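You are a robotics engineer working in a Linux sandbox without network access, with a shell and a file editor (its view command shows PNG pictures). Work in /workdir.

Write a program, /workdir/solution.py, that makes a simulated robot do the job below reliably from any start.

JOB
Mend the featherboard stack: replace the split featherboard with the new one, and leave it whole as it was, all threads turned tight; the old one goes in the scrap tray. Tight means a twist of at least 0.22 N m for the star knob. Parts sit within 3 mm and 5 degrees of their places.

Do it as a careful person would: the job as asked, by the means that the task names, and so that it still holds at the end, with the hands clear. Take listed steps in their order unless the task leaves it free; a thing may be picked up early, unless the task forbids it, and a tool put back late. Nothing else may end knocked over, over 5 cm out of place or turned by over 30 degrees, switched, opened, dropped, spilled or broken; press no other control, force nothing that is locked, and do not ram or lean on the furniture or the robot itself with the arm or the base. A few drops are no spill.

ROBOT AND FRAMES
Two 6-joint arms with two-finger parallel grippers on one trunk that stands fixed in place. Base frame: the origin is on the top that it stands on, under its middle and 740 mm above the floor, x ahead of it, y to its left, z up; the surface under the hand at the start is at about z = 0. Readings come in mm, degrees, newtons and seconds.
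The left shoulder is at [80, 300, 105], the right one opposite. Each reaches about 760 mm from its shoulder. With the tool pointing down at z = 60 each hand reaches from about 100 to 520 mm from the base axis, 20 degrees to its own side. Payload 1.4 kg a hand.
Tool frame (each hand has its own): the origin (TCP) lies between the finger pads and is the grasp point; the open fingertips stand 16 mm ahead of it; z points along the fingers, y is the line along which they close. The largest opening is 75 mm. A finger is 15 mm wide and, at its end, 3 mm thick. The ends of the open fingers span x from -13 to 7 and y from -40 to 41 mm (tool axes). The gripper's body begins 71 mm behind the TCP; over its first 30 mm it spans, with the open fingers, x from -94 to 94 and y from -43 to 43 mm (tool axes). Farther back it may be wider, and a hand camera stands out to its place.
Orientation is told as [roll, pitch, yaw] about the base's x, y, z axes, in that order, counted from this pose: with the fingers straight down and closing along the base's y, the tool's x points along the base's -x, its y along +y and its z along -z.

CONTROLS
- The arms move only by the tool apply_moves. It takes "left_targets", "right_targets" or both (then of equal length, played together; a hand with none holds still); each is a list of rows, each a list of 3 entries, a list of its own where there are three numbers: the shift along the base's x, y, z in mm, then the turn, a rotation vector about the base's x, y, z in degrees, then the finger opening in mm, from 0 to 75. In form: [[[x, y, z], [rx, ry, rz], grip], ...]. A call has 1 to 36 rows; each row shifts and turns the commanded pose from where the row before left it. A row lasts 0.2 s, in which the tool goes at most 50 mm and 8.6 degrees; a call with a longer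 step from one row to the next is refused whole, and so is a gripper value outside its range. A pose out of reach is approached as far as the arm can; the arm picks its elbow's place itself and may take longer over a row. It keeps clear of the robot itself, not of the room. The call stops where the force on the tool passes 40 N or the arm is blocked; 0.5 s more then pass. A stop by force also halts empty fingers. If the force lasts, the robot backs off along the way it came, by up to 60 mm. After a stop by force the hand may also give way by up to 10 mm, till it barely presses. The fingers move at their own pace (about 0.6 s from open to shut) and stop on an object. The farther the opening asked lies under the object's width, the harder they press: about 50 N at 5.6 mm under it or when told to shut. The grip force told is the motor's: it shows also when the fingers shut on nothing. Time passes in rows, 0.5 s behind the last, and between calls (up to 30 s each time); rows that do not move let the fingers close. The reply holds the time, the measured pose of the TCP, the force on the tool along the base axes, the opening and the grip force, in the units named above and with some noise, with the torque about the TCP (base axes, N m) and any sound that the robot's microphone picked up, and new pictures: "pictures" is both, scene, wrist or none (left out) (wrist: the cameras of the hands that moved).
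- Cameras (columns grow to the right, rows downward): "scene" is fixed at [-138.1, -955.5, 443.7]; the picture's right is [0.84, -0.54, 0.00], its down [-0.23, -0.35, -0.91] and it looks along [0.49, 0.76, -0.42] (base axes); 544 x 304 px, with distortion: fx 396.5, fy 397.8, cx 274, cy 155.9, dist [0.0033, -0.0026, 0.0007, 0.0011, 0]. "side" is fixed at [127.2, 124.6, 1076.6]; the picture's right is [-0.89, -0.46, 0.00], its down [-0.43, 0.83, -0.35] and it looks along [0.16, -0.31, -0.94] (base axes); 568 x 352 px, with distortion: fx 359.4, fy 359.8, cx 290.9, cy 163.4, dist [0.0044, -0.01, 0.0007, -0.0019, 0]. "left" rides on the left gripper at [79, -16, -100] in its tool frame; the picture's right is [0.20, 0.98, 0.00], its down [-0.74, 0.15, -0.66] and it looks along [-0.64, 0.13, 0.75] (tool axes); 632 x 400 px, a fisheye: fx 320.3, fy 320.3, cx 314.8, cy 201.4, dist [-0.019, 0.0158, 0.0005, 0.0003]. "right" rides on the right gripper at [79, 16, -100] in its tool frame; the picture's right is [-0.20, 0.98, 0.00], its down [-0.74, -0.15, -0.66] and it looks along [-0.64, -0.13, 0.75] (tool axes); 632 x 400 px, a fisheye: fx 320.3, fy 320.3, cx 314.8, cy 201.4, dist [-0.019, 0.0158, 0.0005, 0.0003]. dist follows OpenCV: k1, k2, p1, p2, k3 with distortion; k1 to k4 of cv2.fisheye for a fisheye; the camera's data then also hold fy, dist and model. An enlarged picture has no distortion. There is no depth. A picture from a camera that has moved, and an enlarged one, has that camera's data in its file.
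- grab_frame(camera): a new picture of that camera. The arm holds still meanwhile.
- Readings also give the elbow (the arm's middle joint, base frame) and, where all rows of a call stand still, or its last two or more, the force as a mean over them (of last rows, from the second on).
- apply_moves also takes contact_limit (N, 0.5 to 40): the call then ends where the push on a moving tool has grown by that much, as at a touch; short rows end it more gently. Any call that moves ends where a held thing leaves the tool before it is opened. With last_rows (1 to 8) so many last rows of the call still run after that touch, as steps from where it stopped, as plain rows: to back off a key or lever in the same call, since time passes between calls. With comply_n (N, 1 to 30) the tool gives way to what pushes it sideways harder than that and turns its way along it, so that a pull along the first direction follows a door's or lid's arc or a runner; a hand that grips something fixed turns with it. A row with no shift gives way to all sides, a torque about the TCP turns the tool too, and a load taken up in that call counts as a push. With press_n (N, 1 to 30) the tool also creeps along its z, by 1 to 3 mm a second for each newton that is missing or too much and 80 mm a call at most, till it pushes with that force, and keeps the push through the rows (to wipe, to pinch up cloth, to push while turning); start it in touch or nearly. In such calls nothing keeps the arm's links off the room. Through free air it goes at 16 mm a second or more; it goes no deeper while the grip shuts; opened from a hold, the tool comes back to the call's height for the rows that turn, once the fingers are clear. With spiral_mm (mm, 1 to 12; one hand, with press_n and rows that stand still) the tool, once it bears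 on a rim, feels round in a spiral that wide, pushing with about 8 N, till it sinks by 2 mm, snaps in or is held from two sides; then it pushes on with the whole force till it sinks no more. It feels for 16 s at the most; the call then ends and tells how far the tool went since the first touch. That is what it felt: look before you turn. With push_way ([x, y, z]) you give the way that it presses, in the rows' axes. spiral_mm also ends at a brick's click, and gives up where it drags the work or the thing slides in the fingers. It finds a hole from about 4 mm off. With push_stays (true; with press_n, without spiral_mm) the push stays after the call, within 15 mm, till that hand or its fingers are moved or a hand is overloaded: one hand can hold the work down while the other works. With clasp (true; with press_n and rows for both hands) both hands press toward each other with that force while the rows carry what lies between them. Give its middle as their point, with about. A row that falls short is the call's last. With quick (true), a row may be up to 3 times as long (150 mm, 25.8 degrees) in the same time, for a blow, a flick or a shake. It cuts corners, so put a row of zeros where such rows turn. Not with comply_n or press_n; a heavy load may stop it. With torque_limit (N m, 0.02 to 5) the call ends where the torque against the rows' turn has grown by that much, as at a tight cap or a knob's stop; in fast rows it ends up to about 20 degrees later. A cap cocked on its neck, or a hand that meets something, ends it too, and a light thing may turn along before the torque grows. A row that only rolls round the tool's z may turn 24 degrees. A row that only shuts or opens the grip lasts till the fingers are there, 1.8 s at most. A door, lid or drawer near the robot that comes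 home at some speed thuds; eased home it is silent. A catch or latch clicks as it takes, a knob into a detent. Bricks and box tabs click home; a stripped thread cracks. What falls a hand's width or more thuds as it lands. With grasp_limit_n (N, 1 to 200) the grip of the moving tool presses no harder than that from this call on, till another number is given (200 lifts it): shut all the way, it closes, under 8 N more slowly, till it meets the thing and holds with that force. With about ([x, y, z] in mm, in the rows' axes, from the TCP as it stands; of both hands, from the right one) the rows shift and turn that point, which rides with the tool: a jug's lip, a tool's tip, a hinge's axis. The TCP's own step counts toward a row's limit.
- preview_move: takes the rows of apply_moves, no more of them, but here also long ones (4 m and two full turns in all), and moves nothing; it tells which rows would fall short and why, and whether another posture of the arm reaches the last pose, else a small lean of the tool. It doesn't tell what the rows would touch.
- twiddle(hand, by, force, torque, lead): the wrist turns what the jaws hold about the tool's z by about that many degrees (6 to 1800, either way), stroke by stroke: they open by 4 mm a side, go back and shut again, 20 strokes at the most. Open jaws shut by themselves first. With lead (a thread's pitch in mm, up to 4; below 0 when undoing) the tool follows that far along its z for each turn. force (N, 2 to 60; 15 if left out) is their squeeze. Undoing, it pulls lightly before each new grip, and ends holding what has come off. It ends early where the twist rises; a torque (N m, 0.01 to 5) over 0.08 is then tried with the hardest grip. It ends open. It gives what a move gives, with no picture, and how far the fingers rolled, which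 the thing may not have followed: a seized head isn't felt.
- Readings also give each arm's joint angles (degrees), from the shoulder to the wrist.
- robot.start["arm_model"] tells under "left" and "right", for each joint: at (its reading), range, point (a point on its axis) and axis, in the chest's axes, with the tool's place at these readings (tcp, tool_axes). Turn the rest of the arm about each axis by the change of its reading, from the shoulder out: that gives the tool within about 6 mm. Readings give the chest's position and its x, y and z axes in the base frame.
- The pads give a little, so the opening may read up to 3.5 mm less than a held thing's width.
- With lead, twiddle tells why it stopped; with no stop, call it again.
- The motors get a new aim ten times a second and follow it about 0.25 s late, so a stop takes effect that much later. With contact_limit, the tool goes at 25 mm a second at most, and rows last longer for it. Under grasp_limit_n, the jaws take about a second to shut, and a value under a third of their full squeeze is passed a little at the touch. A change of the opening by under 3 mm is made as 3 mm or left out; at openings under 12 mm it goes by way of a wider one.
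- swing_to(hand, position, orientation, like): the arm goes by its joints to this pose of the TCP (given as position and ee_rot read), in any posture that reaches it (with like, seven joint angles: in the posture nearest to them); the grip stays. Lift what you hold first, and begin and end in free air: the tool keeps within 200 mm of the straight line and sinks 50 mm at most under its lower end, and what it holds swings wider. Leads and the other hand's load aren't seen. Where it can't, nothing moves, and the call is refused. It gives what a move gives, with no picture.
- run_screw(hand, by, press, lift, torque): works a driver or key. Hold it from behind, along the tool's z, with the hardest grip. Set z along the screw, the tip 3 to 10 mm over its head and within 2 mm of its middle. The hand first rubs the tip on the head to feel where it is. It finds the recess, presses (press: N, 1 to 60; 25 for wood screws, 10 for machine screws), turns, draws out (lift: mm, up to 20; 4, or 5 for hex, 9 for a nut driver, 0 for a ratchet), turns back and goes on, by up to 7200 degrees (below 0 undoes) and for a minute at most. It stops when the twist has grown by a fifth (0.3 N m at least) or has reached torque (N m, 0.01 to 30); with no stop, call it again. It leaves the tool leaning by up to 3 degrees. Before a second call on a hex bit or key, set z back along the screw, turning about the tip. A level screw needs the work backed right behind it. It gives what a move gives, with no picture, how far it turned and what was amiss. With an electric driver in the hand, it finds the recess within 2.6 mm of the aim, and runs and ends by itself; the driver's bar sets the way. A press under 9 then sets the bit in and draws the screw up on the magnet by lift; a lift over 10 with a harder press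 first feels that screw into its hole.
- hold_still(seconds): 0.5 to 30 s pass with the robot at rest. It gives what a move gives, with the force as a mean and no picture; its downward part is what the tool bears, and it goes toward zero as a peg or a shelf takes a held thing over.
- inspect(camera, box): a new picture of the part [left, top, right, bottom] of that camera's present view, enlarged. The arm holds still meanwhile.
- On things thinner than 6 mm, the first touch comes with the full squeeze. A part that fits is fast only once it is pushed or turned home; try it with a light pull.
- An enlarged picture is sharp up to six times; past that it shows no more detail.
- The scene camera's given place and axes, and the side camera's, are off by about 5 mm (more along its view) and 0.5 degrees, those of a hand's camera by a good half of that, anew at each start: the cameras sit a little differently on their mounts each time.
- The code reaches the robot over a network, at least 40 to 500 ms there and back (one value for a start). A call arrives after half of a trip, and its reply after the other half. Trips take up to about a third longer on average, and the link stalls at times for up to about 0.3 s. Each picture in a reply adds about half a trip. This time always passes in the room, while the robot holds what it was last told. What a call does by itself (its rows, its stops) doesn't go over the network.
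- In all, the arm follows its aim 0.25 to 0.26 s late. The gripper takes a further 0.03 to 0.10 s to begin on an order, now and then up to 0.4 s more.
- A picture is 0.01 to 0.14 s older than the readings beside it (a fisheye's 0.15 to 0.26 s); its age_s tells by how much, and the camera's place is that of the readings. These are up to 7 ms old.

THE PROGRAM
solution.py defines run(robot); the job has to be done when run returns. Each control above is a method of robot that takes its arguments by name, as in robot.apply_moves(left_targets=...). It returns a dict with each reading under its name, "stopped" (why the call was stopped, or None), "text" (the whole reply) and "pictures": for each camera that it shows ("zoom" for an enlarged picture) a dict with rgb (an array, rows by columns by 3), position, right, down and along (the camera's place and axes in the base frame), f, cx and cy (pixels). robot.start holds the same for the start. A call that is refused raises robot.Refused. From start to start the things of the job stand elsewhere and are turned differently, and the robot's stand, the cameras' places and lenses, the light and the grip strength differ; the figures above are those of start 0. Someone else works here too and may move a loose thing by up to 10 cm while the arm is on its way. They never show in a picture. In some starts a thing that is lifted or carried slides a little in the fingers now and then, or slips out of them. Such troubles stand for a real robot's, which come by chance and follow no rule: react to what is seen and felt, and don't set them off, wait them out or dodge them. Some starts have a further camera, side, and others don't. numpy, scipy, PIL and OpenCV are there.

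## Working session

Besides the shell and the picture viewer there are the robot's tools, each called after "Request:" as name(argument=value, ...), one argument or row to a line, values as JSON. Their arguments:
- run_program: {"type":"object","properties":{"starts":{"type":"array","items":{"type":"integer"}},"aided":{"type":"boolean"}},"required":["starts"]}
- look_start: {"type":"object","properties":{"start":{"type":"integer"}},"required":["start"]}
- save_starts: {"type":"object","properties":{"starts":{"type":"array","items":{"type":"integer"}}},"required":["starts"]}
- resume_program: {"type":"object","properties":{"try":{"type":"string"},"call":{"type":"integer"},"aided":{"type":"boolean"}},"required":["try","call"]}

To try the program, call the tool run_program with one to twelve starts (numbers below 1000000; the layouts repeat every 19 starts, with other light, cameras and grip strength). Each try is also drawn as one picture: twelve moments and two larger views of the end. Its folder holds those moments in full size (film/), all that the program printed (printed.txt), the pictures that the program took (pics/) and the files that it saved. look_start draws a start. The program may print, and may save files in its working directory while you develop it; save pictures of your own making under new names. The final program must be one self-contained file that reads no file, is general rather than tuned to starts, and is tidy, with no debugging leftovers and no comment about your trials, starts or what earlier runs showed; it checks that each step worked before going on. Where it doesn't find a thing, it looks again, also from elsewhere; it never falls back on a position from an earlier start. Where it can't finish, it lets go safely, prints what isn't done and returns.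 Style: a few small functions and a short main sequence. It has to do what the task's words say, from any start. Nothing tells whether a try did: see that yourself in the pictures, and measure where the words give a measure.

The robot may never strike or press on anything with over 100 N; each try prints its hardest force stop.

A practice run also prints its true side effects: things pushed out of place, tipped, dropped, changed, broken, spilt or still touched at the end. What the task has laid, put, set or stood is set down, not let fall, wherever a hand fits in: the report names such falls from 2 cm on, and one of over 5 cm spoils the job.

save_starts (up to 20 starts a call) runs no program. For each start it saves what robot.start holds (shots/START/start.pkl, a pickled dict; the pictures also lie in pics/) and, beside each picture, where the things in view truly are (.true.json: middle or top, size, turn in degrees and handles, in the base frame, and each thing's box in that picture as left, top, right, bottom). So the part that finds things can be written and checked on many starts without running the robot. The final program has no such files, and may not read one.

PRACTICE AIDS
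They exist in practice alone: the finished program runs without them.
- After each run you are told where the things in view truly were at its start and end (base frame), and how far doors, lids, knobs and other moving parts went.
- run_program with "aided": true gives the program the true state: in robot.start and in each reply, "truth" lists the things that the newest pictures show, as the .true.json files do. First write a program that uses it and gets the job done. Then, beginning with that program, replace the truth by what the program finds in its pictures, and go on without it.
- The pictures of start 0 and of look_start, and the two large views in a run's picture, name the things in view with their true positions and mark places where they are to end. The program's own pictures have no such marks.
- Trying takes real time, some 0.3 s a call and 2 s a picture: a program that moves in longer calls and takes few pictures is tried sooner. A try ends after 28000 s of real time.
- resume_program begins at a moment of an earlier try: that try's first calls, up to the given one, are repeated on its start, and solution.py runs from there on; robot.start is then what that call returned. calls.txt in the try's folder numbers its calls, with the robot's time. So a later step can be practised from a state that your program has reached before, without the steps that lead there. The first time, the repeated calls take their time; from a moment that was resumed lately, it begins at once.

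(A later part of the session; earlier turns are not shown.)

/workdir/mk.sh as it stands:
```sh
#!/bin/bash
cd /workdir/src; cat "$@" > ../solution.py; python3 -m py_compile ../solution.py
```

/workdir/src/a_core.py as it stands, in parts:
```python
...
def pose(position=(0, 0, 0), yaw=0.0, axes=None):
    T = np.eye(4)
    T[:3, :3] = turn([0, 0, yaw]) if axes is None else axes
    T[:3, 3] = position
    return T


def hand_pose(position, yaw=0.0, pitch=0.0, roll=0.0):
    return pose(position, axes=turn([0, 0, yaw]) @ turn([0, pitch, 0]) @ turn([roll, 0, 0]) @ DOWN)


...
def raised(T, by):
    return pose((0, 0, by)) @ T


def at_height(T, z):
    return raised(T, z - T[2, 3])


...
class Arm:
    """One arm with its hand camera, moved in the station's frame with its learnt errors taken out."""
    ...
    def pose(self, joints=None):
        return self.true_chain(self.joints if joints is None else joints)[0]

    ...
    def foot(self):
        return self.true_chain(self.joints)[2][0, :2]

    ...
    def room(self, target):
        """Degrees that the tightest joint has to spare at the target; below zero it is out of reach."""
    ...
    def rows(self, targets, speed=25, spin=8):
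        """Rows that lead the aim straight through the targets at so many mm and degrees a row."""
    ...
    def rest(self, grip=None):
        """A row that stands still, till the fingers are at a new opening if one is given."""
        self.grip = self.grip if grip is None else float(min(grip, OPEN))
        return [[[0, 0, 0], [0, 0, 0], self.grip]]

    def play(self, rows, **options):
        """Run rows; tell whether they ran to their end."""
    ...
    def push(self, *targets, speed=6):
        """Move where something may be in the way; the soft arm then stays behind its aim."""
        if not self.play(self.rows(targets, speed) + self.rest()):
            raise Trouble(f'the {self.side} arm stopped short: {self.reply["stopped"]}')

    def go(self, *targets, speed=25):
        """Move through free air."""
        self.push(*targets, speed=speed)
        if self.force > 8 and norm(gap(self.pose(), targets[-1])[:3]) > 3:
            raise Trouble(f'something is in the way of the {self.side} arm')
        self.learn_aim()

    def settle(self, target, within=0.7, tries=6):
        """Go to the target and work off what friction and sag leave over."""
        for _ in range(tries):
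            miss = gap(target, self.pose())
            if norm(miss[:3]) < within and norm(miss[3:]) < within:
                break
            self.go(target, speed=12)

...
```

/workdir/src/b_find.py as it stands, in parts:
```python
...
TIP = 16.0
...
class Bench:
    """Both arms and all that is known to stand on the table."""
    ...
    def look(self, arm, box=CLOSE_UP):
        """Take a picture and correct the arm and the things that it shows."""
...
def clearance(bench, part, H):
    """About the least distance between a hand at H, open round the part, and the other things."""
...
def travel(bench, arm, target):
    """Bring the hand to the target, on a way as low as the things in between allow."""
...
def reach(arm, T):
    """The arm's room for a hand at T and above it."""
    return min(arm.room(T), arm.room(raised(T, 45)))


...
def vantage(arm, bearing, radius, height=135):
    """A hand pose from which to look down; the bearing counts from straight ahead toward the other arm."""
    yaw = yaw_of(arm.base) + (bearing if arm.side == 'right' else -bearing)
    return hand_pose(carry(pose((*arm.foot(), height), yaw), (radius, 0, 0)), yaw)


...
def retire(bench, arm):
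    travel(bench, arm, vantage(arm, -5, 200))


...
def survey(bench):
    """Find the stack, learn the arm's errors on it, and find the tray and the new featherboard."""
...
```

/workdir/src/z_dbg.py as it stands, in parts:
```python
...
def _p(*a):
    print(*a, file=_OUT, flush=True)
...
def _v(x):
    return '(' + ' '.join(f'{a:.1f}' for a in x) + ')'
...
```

Request:
run_program(
  starts=[1,15,3,6],
  aided=true,
)

```text
start 1: the program ran to its end; ended at 150 s after 64 calls; force stops 0; side effects: none; picture: runs/018_start1/film.png
truly, at the start (base frame, mm): new featherboard middle [259.0, -264.0, 7.0], turned 99.0 degrees; spacer block middle [350.0, -250.0, 29.0], turned -90.0 degrees; red featherboard middle [359.0, -250.0, 45.0], turned -90.0 degrees; clamp bar middle [350.0, -250.0, 56.0], turned -90.0 degrees; star knob middle [350.0, -210.0, 73.0], turned -90.0 degrees; star knob middle [350.0, -290.0, 73.0], turned -90.0 degrees; split featherboard middle [359.0, -250.0, 13.0], turned -90.0 degrees; scrap tray top [345.0, -540.0, 4.0], turned -90.0 degrees; scrap tray middle [345.0, -540.0, 16.0], turned -90.0 degrees; leaflet middle [703.0, -261.0, 133.0], turned -89.0 degrees
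truly, at the end (base frame, mm): new featherboard middle [259.0, -264.0, 7.0], turned 99.0 degrees; spacer block middle [350.0, -250.0, 29.0], turned -90.0 degrees; red featherboard middle [359.0, -250.0, 45.0], turned -90.0 degrees; clamp bar middle [350.0, -250.0, 56.0], turned -90.0 degrees; star knob middle [350.0, -210.0, 73.0], turned -90.0 degrees; star knob middle [350.0, -290.0, 73.0], turned -90.0 degrees; split featherboard middle [359.0, -250.0, 13.0], turned -90.0 degrees; scrap tray top [345.0, -540.0, 4.0], turned -90.0 degrees; scrap tray middle [345.0, -540.0, 16.0], turned -90.0 degrees

start 15: the program ran to its end; ended at 255 s after 110 calls; force stops 0; side effects: none; picture: runs/018_start15/film.png
truly, at the start (base frame, mm): new featherboard middle [372.0, 81.0, 7.0], turned 85.0 degrees; spacer block middle [350.0, -200.0, 29.0], turned -90.0 degrees; red featherboard middle [359.0, -200.0, 45.0], turned -90.0 degrees; clamp bar middle [350.0, -200.0, 56.0], turned -90.0 degrees; star knob middle [350.0, -160.0, 73.0], turned -90.0 degrees; star knob middle [350.0, -240.0, 73.0], turned -90.0 degrees; split featherboard middle [359.0, -200.0, 13.0], turned -90.0 degrees; scrap tray top [345.0, -490.0, 4.0], turned -90.0 degrees; scrap tray middle [345.0, -490.0, 16.0], turned -90.0 degrees; leaflet middle [688.0, -183.0, 133.0], turned -87.0 degrees
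truly, at the end (base frame, mm): new featherboard middle [372.0, 81.0, 7.0], turned 85.0 degrees; spacer block middle [350.0, -200.0, 29.0], turned -90.0 degrees; red featherboard middle [359.0, -200.0, 45.0], turned -90.0 degrees; clamp bar middle [350.0, -200.0, 56.0], turned -90.0 degrees; star knob middle [350.0, -160.0, 73.0], turned -90.0 degrees; star knob middle [350.0, -240.0, 73.0], turned -90.0 degrees; split featherboard middle [359.0, -200.0, 13.0], turned -90.0 degrees; scrap tray top [345.0, -490.0, 4.0], turned -90.0 degrees; scrap tray middle [345.0, -490.0, 16.0], turned -90.0 degrees; leaflet middle [688.0, -183.0, 133.0], turned -87.0 degrees

start 3: the program ran to its end; ended at 146 s after 61 calls; force stops 0; side effects: none; picture: runs/018_start3/film.png
truly, at the start (base frame, mm): new featherboard middle [193.0, -186.0, 7.0], turned -112.0 degrees; spacer block middle [350.0, -250.0, 29.0], turned -90.0 degrees; red featherboard middle [359.0, -250.0, 45.0], turned -90.0 degrees; clamp bar middle [350.0, -250.0, 56.0], turned -90.0 degrees; star knob middle [350.0, -210.0, 73.0], turned -90.0 degrees; star knob middle [350.0, -290.0, 73.0], turned -90.0 degrees; split featherboard middle [359.0, -250.0, 13.0], turned -90.0 degrees; scrap tray top [345.0, -540.0, 4.0], turned -90.0 degrees; scrap tray middle [345.0, -540.0, 16.0], turned -90.0 degrees; leaflet middle [689.0, -238.0, 133.0], turned -91.0 degrees
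truly, at the end (base frame, mm): new featherboard middle [193.0, -186.0, 7.0], turned -112.0 degrees; spacer block middle [350.0, -250.0, 29.0], turned -90.0 degrees; red featherboard middle [359.0, -250.0, 45.0], turned -90.0 degrees; clamp bar middle [350.0, -250.0, 56.0], turned -90.0 degrees; star knob middle [350.0, -210.0, 73.0], turned -90.0 degrees; star knob middle [350.0, -290.0, 73.0], turned -90.0 degrees; split featherboard middle [359.0, -250.0, 13.0], turned -90.0 degrees; scrap tray top [345.0, -540.0, 4.0], turned -90.0 degrees; scrap tray middle [345.0, -540.0, 16.0], turned -90.0 degrees; leaflet middle [689.0, -238.0, 133.0], turned -91.0 degrees

start 6: the program ran to its end; ended at 224 s after 81 calls; force stops 0; side effects: none; picture: runs/018_start6/film.png
truly, at the start (base frame, mm): new featherboard middle [291.0, -17.0, 7.0], turned -26.0 degrees; spacer block middle [350.0, -200.0, 29.0], turned -90.0 degrees; red featherboard middle [359.0, -200.0, 45.0], turned -90.0 degrees; clamp bar middle [350.0, -200.0, 56.0], turned -90.0 degrees; star knob middle [350.0, -160.0, 73.0], turned -90.0 degrees; star knob middle [350.0, -240.0, 73.0], turned -90.0 degrees; split featherboard middle [359.0, -200.0, 13.0], turned -90.0 degrees; scrap tray top [345.0, -490.0, 4.0], turned -90.0 degrees; scrap tray middle [345.0, -490.0, 16.0], turned -90.0 degrees; leaflet middle [664.0, -188.0, 133.0], turned -94.0 degrees
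truly, at the end (base frame, mm): new featherboard middle [291.0, -17.0, 7.0], turned -26.0 degrees; spacer block middle [350.0, -200.0, 29.0], turned -90.0 degrees; red featherboard middle [359.0, -200.0, 45.0], turned -90.0 degrees; clamp bar middle [350.0, -200.0, 56.0], turned -90.0 degrees; star knob middle [350.0, -160.0, 73.0], turned -90.0 degrees; star knob middle [350.0, -240.0, 73.0], turned -90.0 degrees; split featherboard middle [359.0, -200.0, 13.0], turned -90.0 degrees; scrap tray top [345.0, -490.0, 4.0], turned -90.0 degrees; scrap tray middle [345.0, -490.0, 16.0], turned -90.0 degrees; leaflet middle [664.0, -188.0, 133.0], turned -94.0 degrees
```

```bash
cd /workdir && for s in 1 15 3 6; do echo $s; grep -h TOUCH runs/018_start$s/dbg.txt; stat -c '%y' runs/018_start$s/start.pkl runs/018_start$s/log.pkl; done
```

```text
1
TOUCH -130 150 yaw 0 r 262 b 50 dz 4.3 F 9.4 (0.2 0.2)
TOUCH -130 150 yaw 90 r 263 b 50 dz 4.7 F 8.9 (-0.1 -0.1)
TOUCH -120 -130 yaw -90 r 196 b -24 dz 2.6 F 9.5 (-0.0 0.0)
TOUCH -120 -130 yaw 0 r 195 b -24 dz 2.7 F 8.9 (-0.2 -0.1)
TOUCH -10 160 yaw 90 r 359 b 36 dz 4.0 F 6.4 (-0.2 -0.4)
TOUCH -120 -260 yaw -90 r 275 b -50 dz 4.1 F 7.6 (-0.3 0.2)
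TOUCH -120 -260 yaw 0 r 275 b -50 dz 4.1 F 7.6 (0.2 -0.4)
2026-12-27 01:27:53.680509335 +0000
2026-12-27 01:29:08.646607790 +0000
15
TOUCH -130 150 yaw 0 r 288 b 60 dz 3.5 F 7.0 (0.0 0.4)
TOUCH -130 150 yaw 90 r 287 b 59 dz 3.9 F 7.0 (-0.2 -0.1)
TOUCH -120 -130 yaw -90 r 159 b -12 dz 2.7 F 10.5 (-0.1 0.5)
TOUCH -120 -130 yaw 0 r 159 b -12 dz 5.3 F 0.7 (-0.0 0.0)
TOUCH -10 160 yaw 90 r 372 b 44 dz 3.1 F 4.4 (-0.1 -0.3)
TOUCH -120 -260 yaw -90 r 226 b -46 dz 3.7 F 7.6 (-0.4 0.0)
TOUCH -120 -260 yaw 0 r 226 b -46 dz 3.4 F 8.5 (-0.0 -0.4)
TOUCH -160 0 yaw 0 r 146 b -19 dz 45.3 F 1.5 (-0.0 -0.1)
TOUCH -160 0 yaw 90 r 144 b -18 dz 48.7 F 0.9 (-0.2 -0.2)
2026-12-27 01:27:53.748525433 +0000
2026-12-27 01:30:08.802610327 +0000
3
TOUCH -120 -130 yaw -90 r 184 b -26 dz 1.6 F 12.8 (0.1 0.2)
TOUCH -120 -130 yaw 0 r 183 b -26 dz 1.5 F 8.8 (-0.2 -0.1)
TOUCH -10 160 yaw 90 r 347 b 37 dz 3.7 F 5.3 (-0.3 -0.5)
TOUCH -120 -260 yaw -90 r 269 b -52 dz 3.9 F 8.6 (-0.0 0.2)
TOUCH -120 -260 yaw 0 r 268 b -52 dz 3.7 F 10.5 (0.2 -0.3)
TOUCH 20 260 yaw 90 r 436 b 45 dz 5.1 F 6.7 (-0.2 -0.4)
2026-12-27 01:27:53.740216627 +0000
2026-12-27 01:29:01.298607480 +0000
6
TOUCH -120 -130 yaw -90 r 189 b -7 dz 2.1 F 10.0 (-0.1 0.1)
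TOUCH -120 -130 yaw 0 r 191 b -7 dz 1.9 F 7.9 (-0.1 -0.1)
TOUCH -120 -260 yaw -90 r 243 b -39 dz 2.1 F 8.6 (0.0 -0.1)
TOUCH -120 -260 yaw 0 r 244 b -39 dz 1.9 F 8.3 (-0.1 -0.0)
TOUCH -160 0 yaw 0 r 183 b 35 dz 2.1 F 9.5 (-0.1 0.1)
TOUCH -160 0 yaw 90 r 183 b 36 dz 2.3 F 10.2 (0.1 -0.3)
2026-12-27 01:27:53.730604630 +0000
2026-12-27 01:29:54.762609735 +0000
```

```bash
cd /workdir && cat > src/x11.py <<'EOF'


def run(robot):
    bench = Bench(robot)
    survey(bench)
    arm = bench.worker
    def touch(H, tag):
        travel(bench, arm, raised(H, 40)); bench.look(arm, None); bench.look(arm)
        arm.go(raised(H, 10), speed=8); arm.settle(raised(H, 10), 1, 2); bench.look(arm, None); bench.look(arm); bench.look(arm)
        res = []
        for d in (6, 4, 2, 0, -2, -4, -6):
            arm.push(raised(H, d), speed=3)
            res.append(f'{arm.pose()[2, 3] - H[2, 3]:.1f}/{arm.reply["right_contact_force"][2]:.1f}')
        bench.look(arm, None); bench.look(arm); bench.look(arm)
        _p('TOUCH', tag, *res, f'seen {arm.pose()[2, 3] - H[2, 3]:.1f}')
        arm.go(raised(H, 40))
    arm.play(arm.rest(14))
    touch(hand_pose((0, 0, 60 + TIP), 0), 'bar')
    arm.play(arm.rest(30))
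    for x, y, yaw in [(-62, 0, 90), (-62, 0, -90), (0, 125, 90), (0, -125, -90)]:
        H = hand_pose((x, y, TIP), yaw)
        if reach(arm, H) < 6 or clearance(bench, type('P', (), dict(width=14))(), H) < 6: continue
        touch(H, (x, y, yaw))
    _p('TOUCH mount', _v(arm.mount[:3, 3]))
    retire(bench, arm)
EOF
./mk.sh a_core.py b_find.py c_job.py x11.py z_dbg.py
```

```text
(no output)
```

Request:
run_program(
  starts=[1,15,3,6],
  aided=true,
)

```text
start 1: the program ran to its end; ended at 94 s after 74 calls; force stops 0; side effects: none; picture: runs/019_start1/film.png
truly, at the start (base frame, mm): new featherboard middle [259.0, -264.0, 7.0], turned 99.0 degrees; spacer block middle [350.0, -250.0, 29.0], turned -90.0 degrees; red featherboard middle [359.0, -250.0, 45.0], turned -90.0 degrees; clamp bar middle [350.0, -250.0, 56.0], turned -90.0 degrees; star knob middle [350.0, -210.0, 73.0], turned -90.0 degrees; star knob middle [350.0, -290.0, 73.0], turned -90.0 degrees; split featherboard middle [359.0, -250.0, 13.0], turned -90.0 degrees; scrap tray top [345.0, -540.0, 4.0], turned -90.0 degrees; scrap tray middle [345.0, -540.0, 16.0], turned -90.0 degrees; leaflet middle [703.0, -261.0, 133.0], turned -89.0 degrees
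truly, at the end (base frame, mm): new featherboard middle [259.0, -264.0, 7.0], turned 99.0 degrees; spacer block middle [350.0, -250.0, 29.0], turned -90.0 degrees; red featherboard middle [359.0, -250.0, 45.0], turned -90.0 degrees; clamp bar middle [350.0, -250.0, 56.0], turned -90.0 degrees; star knob middle [350.0, -210.0, 73.0], turned -90.0 degrees; star knob middle [350.0, -290.0, 73.0], turned -90.0 degrees; split featherboard middle [359.0, -250.0, 13.0], turned -90.0 degrees; scrap tray top [345.0, -540.0, 4.0], turned -90.0 degrees; scrap tray middle [345.0, -540.0, 16.0], turned -90.0 degrees; leaflet middle [703.0, -261.0, 133.0], turned -89.0 degrees

start 15: the program ran to its end; ended at 189 s after 105 calls; force stops 0; side effects: none; picture: runs/019_start15/film.png
truly, at the start (base frame, mm): new featherboard middle [372.0, 81.0, 7.0], turned 85.0 degrees; spacer block middle [350.0, -200.0, 29.0], turned -90.0 degrees; red featherboard middle [359.0, -200.0, 45.0], turned -90.0 degrees; clamp bar middle [350.0, -200.0, 56.0], turned -90.0 degrees; star knob middle [350.0, -160.0, 73.0], turned -90.0 degrees; star knob middle [350.0, -240.0, 73.0], turned -90.0 degrees; split featherboard middle [359.0, -200.0, 13.0], turned -90.0 degrees; scrap tray top [345.0, -490.0, 4.0], turned -90.0 degrees; scrap tray middle [345.0, -490.0, 16.0], turned -90.0 degrees; leaflet middle [688.0, -183.0, 133.0], turned -87.0 degrees
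truly, at the end (base frame, mm): new featherboard middle [372.0, 81.0, 7.0], turned 85.0 degrees; spacer block middle [350.0, -200.0, 29.0], turned -90.0 degrees; red featherboard middle [359.0, -200.0, 45.0], turned -90.0 degrees; clamp bar middle [350.0, -200.0, 56.0], turned -90.0 degrees; star knob middle [350.0, -160.0, 73.0], turned -90.0 degrees; star knob middle [350.0, -240.0, 73.0], turned -90.0 degrees; split featherboard middle [359.0, -200.0, 13.0], turned -90.0 degrees; scrap tray top [345.0, -490.0, 4.0], turned -90.0 degrees; scrap tray middle [345.0, -490.0, 16.0], turned -90.0 degrees; leaflet middle [688.0, -183.0, 133.0], turned -87.0 degrees

start 3: the program ran to its end; ended at 107 s after 78 calls; force stops 0; side effects: none; picture: runs/019_start3/film.png
truly, at the start (base frame, mm): new featherboard middle [193.0, -186.0, 7.0], turned -112.0 degrees; spacer block middle [350.0, -250.0, 29.0], turned -90.0 degrees; red featherboard middle [359.0, -250.0, 45.0], turned -90.0 degrees; clamp bar middle [350.0, -250.0, 56.0], turned -90.0 degrees; star knob middle [350.0, -210.0, 73.0], turned -90.0 degrees; star knob middle [350.0, -290.0, 73.0], turned -90.0 degrees; split featherboard middle [359.0, -250.0, 13.0], turned -90.0 degrees; scrap tray top [345.0, -540.0, 4.0], turned -90.0 degrees; scrap tray middle [345.0, -540.0, 16.0], turned -90.0 degrees; leaflet middle [689.0, -238.0, 133.0], turned -91.0 degrees
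truly, at the end (base frame, mm): new featherboard middle [193.0, -186.0, 7.0], turned -112.0 degrees; spacer block middle [350.0, -250.0, 29.0], turned -90.0 degrees; red featherboard middle [359.0, -250.0, 45.0], turned -90.0 degrees; clamp bar middle [350.0, -250.0, 56.0], turned -90.0 degrees; star knob middle [350.0, -210.0, 73.0], turned -90.0 degrees; star knob middle [350.0, -290.0, 73.0], turned -90.0 degrees; split featherboard middle [359.0, -250.0, 13.0], turned -90.0 degrees; scrap tray top [345.0, -540.0, 4.0], turned -90.0 degrees; scrap tray middle [345.0, -540.0, 16.0], turned -90.0 degrees; leaflet middle [689.0, -238.0, 133.0], turned -91.0 degrees

start 6: the program ran to its end; ended at 164 s after 79 calls; force stops 0; side effects: none; picture: runs/019_start6/film.png
truly, at the start (base frame, mm): new featherboard middle [291.0, -17.0, 7.0], turned -26.0 degrees; spacer block middle [350.0, -200.0, 29.0], turned -90.0 degrees; red featherboard middle [359.0, -200.0, 45.0], turned -90.0 degrees; clamp bar middle [350.0, -200.0, 56.0], turned -90.0 degrees; star knob middle [350.0, -160.0, 73.0], turned -90.0 degrees; star knob middle [350.0, -240.0, 73.0], turned -90.0 degrees; split featherboard middle [359.0, -200.0, 13.0], turned -90.0 degrees; scrap tray top [345.0, -490.0, 4.0], turned -90.0 degrees; scrap tray middle [345.0, -490.0, 16.0], turned -90.0 degrees; leaflet middle [664.0, -188.0, 133.0], turned -94.0 degrees
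truly, at the end (base frame, mm): new featherboard middle [291.0, -17.0, 7.0], turned -26.0 degrees; spacer block middle [350.0, -200.0, 29.0], turned -90.0 degrees; red featherboard middle [359.0, -200.0, 45.0], turned -90.0 degrees; clamp bar middle [350.0, -200.0, 56.0], turned -90.0 degrees; star knob middle [350.0, -160.0, 73.0], turned -90.0 degrees; star knob middle [350.0, -240.0, 73.0], turned -90.0 degrees; split featherboard middle [359.0, -200.0, 13.0], turned -90.0 degrees; scrap tray top [345.0, -490.0, 4.0], turned -90.0 degrees; scrap tray middle [345.0, -490.0, 16.0], turned -90.0 degrees; leaflet middle [664.0, -188.0, 133.0], turned -94.0 degrees
```

```bash
cd /workdir && for s in 1 15 3 6; do echo $s; grep -h TOUCH runs/019_start$s/dbg.txt; done
```

```text
1
TOUCH bar 6.1/-0.7 3.9/-0.1 2.5/0.0 2.4/2.7 2.3/4.3 2.2/5.9 2.1/7.2 seen 2.6
TOUCH (0, 125, 90) 6.5/-0.1 4.4/-0.1 3.7/1.4 3.6/3.5 3.5/4.4 3.4/5.6 3.4/7.7 seen 3.5
TOUCH (0, -125, -90) 5.6/-0.1 4.2/0.2 3.1/2.4 3.0/3.2 2.9/4.9 2.9/7.6 2.9/8.2 seen 3.1
TOUCH mount (82.2 17.8 -103.9)
15
TOUCH bar 4.8/0.0 3.3/-0.1 2.6/1.6 2.4/3.1 2.3/4.9 2.2/7.2 2.1/6.5 seen 2.5
TOUCH (0, 125, 90) 6.2/-0.1 5.0/0.2 3.4/-0.2 3.2/0.6 3.1/2.7 2.7/4.1 2.6/4.8 seen 2.9
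TOUCH (0, -125, -90) 7.0/0.8 5.0/0.3 2.6/-0.6 2.5/2.5 2.4/4.0 2.1/5.9 2.2/7.4 seen 2.4
TOUCH mount (83.9 16.8 -104.0)
3
TOUCH bar 7.1/0.1 4.5/0.0 3.0/0.4 1.9/2.5 1.8/4.1 1.7/7.3 1.6/7.1 seen 2.3
TOUCH (0, 125, 90) 7.9/0.6 5.5/0.6 3.2/0.3 2.9/1.3 2.8/3.3 2.7/5.2 2.8/5.2 seen 2.7
TOUCH (0, -125, -90) 7.7/-0.4 5.6/0.2 4.3/0.5 2.5/2.0 2.4/2.5 2.3/5.4 2.2/7.5 seen 2.4
TOUCH mount (80.5 13.8 -100.0)
6
TOUCH bar 4.8/-0.1 3.3/0.6 2.7/-0.2 2.3/1.7 2.0/3.0 1.9/5.6 2.0/5.8 seen 2.2
TOUCH (0, -125, -90) 4.2/-0.5 2.7/-0.3 1.7/2.4 1.6/2.9 1.6/5.1 1.6/6.0 1.5/8.4 seen 1.9
TOUCH mount (78.7 17.4 -95.6)
```

```bash
cd /workdir && cat > src/x12.py <<'EOF'


def run(robot):
    arm = Arm(robot, 'right')
    arm.go(at_height(arm.pose(), 132)); arm.go(vantage(arm, 0, 230, 100))
    _p('foot', arm.foot())
    texts = set()
    for b in (0, 45):
      for z in (20, 60):
        _p('bearing', b, 'z', z)
        for r in range(90, 200, 10):
            line = ''
            for rel in range(-110, 111, 22):
                H = vantage(arm, b, r, z); H = hand_pose(H[:3, 3], b + rel)
                aim = arm.aim; rows = arm.rows([raised(H, 100 - z), H], 40); arm.aim = aim
                t = robot.preview_move(right_targets=rows[:36])['text']
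                bad = 'short' in t and 'no row' not in t.lower()
                if len(texts) < 8 and t[:40] not in texts: texts.add(t[:40]); _p('TEXT', t[:400])
                line += f' {"X" if bad else "."}{arm.room(H):4.0f}'
            _p(f'r {r:3d}', line)
EOF
./mk.sh a_core.py b_find.py c_job.py x12.py z_dbg.py
```

```text
(no output)
```

Request:
run_program(
  starts=[1],
  aided=true,
)

```text
start 1: the program ran to its end; ended at 49 s after 486 calls; force stops 0; side effects: none; picture: runs/020_start1/film.png
truly, at the start (base frame, mm): new featherboard middle [259.0, -264.0, 7.0], turned 99.0 degrees; spacer block middle [350.0, -250.0, 29.0], turned -90.0 degrees; red featherboard middle [359.0, -250.0, 45.0], turned -90.0 degrees; clamp bar middle [350.0, -250.0, 56.0], turned -90.0 degrees; star knob middle [350.0, -210.0, 73.0], turned -90.0 degrees; star knob middle [350.0, -290.0, 73.0], turned -90.0 degrees; split featherboard middle [359.0, -250.0, 13.0], turned -90.0 degrees; scrap tray top [345.0, -540.0, 4.0], turned -90.0 degrees; scrap tray middle [345.0, -540.0, 16.0], turned -90.0 degrees; leaflet middle [703.0, -261.0, 133.0], turned -89.0 degrees
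truly, at the end (base frame, mm): new featherboard middle [259.0, -264.0, 7.0], turned 99.0 degrees; spacer block middle [350.0, -250.0, 29.0], turned -90.0 degrees; red featherboard middle [359.0, -250.0, 45.0], turned -90.0 degrees; clamp bar middle [350.0, -250.0, 56.0], turned -90.0 degrees; star knob middle [350.0, -210.0, 73.0], turned -90.0 degrees; star knob middle [350.0, -290.0, 73.0], turned -90.0 degrees; split featherboard middle [359.0, -250.0, 13.0], turned -90.0 degrees; scrap tray top [345.0, -540.0, 4.0], turned -90.0 degrees; scrap tray middle [345.0, -540.0, 16.0], turned -90.0 degrees; leaflet middle [703.0, -261.0, 133.0], turned -89.0 degrees
```

```bash
cd /workdir && grep -v '^  call' runs/020_start1/dbg.txt | cut -c1-420
```

```text
foot [  59.8 -300.1]
bearing 0 z 20
TEXT right hand would fall short: row 12, 13, 14, 15, 16, 17 (row 12: the arm would meet the robot's body; short by 4.0 mm and 3.0 degrees; no clear posture reaches the last pose from here)
TEXT right hand would fall short: row 11, 12, 13, 14, 15 (row 11: the arm would meet the robot's body; short by 12.0 mm and 7.0 degrees; no clear posture reaches the last pose from here)
TEXT right hand would fall short: row 8, 9, 10, 11, 12 (row 8: the arm would meet the robot's body; short by 3.0 mm and 1.0 degrees; no clear posture reaches the last pose from here; it does with the tool turned by [11.0, 28.0, 0.0] degrees about the base axes)
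TEXT right hand would fall short: row 6, 8, 9 (row 6: the arm would meet the robot's body; short by 7.0 mm and 2.0 degrees; no clear posture reaches the last pose from here; it does with the tool turned by [0.0, 15.0, 0.0] degrees about the base axes)
TEXT right hand would fall short: row 6, 7 (row 6: the arm would meet the robot's body; short by 7.0 mm and 0.0 degrees; no clear posture reaches the last pose from here; it does with the tool turned by [-14.0, 6.0, 0.0] degrees about the base axes)
TEXT right hand would fall short: row 4, 5, 6, 7 (row 4: the arm would meet the robot's body; short by 17.0 mm and 0.0 degrees; no clear posture reaches the last pose from here; it does with the tool turned by [-21.0, 21.0, 0.0] degrees about the base axes)
TEXT right hand would fall short: row 6, 7, 8, 9 (row 6: the arm would meet the robot's body; short by 9.0 mm and 3.0 degrees; no clear posture reaches the last pose from here; it does with the tool turned by [1.0, 30.0, 0.0] degrees about the base axes)
r  90  X  19 X  21 X  22 X  24 X  25 X  25 X  25 X  24 X  22 X  21 X  19
TEXT right hand would fall short: row 13, 14, 15, 16, 17 (row 13: the arm would meet the robot's body; short by 6.0 mm and 5.0 degrees; no clear posture reaches the last pose from here; it does with the tool turned by [10.0, 28.0, 0.0] degrees about the base axes)
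r 100  X  20 X  22 X  24 X  25 X  26 X  26 X  26 X  25 X  24 X  22 X  20
r 110  X  21 X  23 X  25 .  27 X  28 X  28 X  28 X  27 X  25 X  23 X  21
r 120  X  22 X  24 X  26 .  28 X  29 X  30 X  29 X  28 X  26 X  24 X  22
r 130  X  23 X  26 .  28 .  30 .  31 X  31 X  31 .  30 .  28 X  26 X  23
r 140  X  25 .  27 .  29 .  31 .  33 X  33 X  33 .  31 .  29 .  27 X  25
r 150  .  25 .  29 .  31 .  33 .  34 X  35 X  34 .  33 .  31 .  29 .  25
r 160  .  24 .  30 .  33 .  35 .  36 X  36 X  36 .  35 .  33 .  30 .  24
r 170  .  23 .  32 .  35 .  36 .  37 .  37 .  37 .  36 .  35 .  32 .  23
r 180  .  22 .  34 .  36 .  37 .  37 .  37 .  37 .  37 .  36 .  34 .  22
r 190  .  21 .  35 .  37 .  37 .  37 .  37 .  37 .  37 .  37 .  35 .  21
bearing 0 z 60
r  90  X  10 X  13 X  16 X  17 .  18 X  19 X  18 X  17 X  16 X  13 X  10
r 100  X  12 X  15 X  17 X  19 .  20 X  20 X  20 X  19 X  17 X  15 X  12
r 110  X  14 X  16 X  19 .  20 .  21 X  21 X  21 X  20 X  19 X  17 X  14
r 120  X  15 X  18 X  20 .  22 .  22 X  23 X  22 .  22 X  20 X  18 X  15
r 130  X  17 .  19 .  21 .  23 .  23 X  24 X  23 .  23 .  21 .  19 X  17
r 140  .  18 .  21 .  22 .  24 .  24 X  24 X  24 .  24 .  22 .  21 .  18
r 150  .  20 .  22 .  23 .  24 .  25 .  25 .  25 .  24 .  23 .  22 .  20
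r 160  .  21 .  23 .  24 .  25 .  26 .  26 .  26 .  25 .  24 .  23 .  21
r 170  .  22 .  24 .  25 .  26 .  26 .  26 .  26 .  26 .  25 .  24 .  22
r 180  .  22 .  25 .  26 .  26 .  27 .  27 .  27 .  26 .  26 .  25 .  22
r 190  .  21 .  25 .  26 .  27 .  27 .  27 .  27 .  27 .  26 .  25 .  21
bearing 45 z 20
r  90  X  19 X  21 X  22 X  24 X  25 X  25 X  25 X  24 X  22 X  21 X  19
r 100  X  20 X  22 X  24 X  25 X  26 X  26 X  26 X  25 X  24 X  22 X  20
r 110  X  21 X  23 X  25 .  27 X  28 X  28 X  28 X  27 X  25 X  23 X  21
r 120  X  22 X  24 X  26 .  28 X  29 X  30 X  29 X  28 X  26 X  24 X  22
r 130  X  23 X  26 .  28 .  30 .  31 X  31 X  31 X  30 X  28 X  26 X  23
r 140  X  25 .  27 .  29 .  31 .  33 X  33 X  33 .  31 .  29 X  27 X  25
r 150  .  25 .  29 .  31 .  33 .  34 X  35 X  34 .  33 .  31 .  29 X  25
r 160  .  24 .  30 .  33 .  35 .  36 X  36 X  36 .  35 .  33 .  30 X  24
r 170  .  23 .  32 .  35 .  36 .  37 .  37 .  37 .  36 .  35 .  32 .  23
r 180  .  22 .  34 .  36 .  37 .  37 .  37 .  37 .  37 .  36 .  34 .  22
r 190  .  21 .  35 .  37 .  37 .  37 .  37 .  37 .  37 .  37 .  35 .  21
bearing 45 z 60
r  90  X  10 X  13 X  16 X  17 .  18 X  19 X  18 X  17 X  16 X  13 X  10
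r 100  X  12 X  15 X  17 X  19 .  20 X  20 X  20 X  19 X  17 X  15 X  12
r 110  X  14 X  16 X  19 .  20 .  21 X  21 X  21 X  20 X  19 X  17 X  14
r 120  X  15 X  18 X  20 .  22 .  22 X  23 X  22 X  22 X  20 X  18 X  15
r 130  X  17 .  19 .  21 .  23 .  23 X  24 X  23 .  23 .  21 .  19 X  17
r 140  .  18 .  21 .  22 .  24 .  24 X  24 X  24 .  24 .  22 .  21 .  18
r 150  .  20 .  22 .  23 .  24 .  25 .  25 .  25 .  24 .  23 .  22 .  20
r 160  .  21 .  23 .  24 .  25 .  26 .  26 .  26 .  25 .  24 .  23 .  21
r 170  .  22 .  24 .  25 .  26 .  26 .  26 .  26 .  26 .  25 .  24 .  22
r 180  .  22 .  25 .  26 .  26 .  27 .  27 .  27 .  26 .  26 .  25 .  22
r 190  .  21 .  25 .  26 .  27 .  27 .  27 .  27 .  27 .  26 .  25 .  21
```

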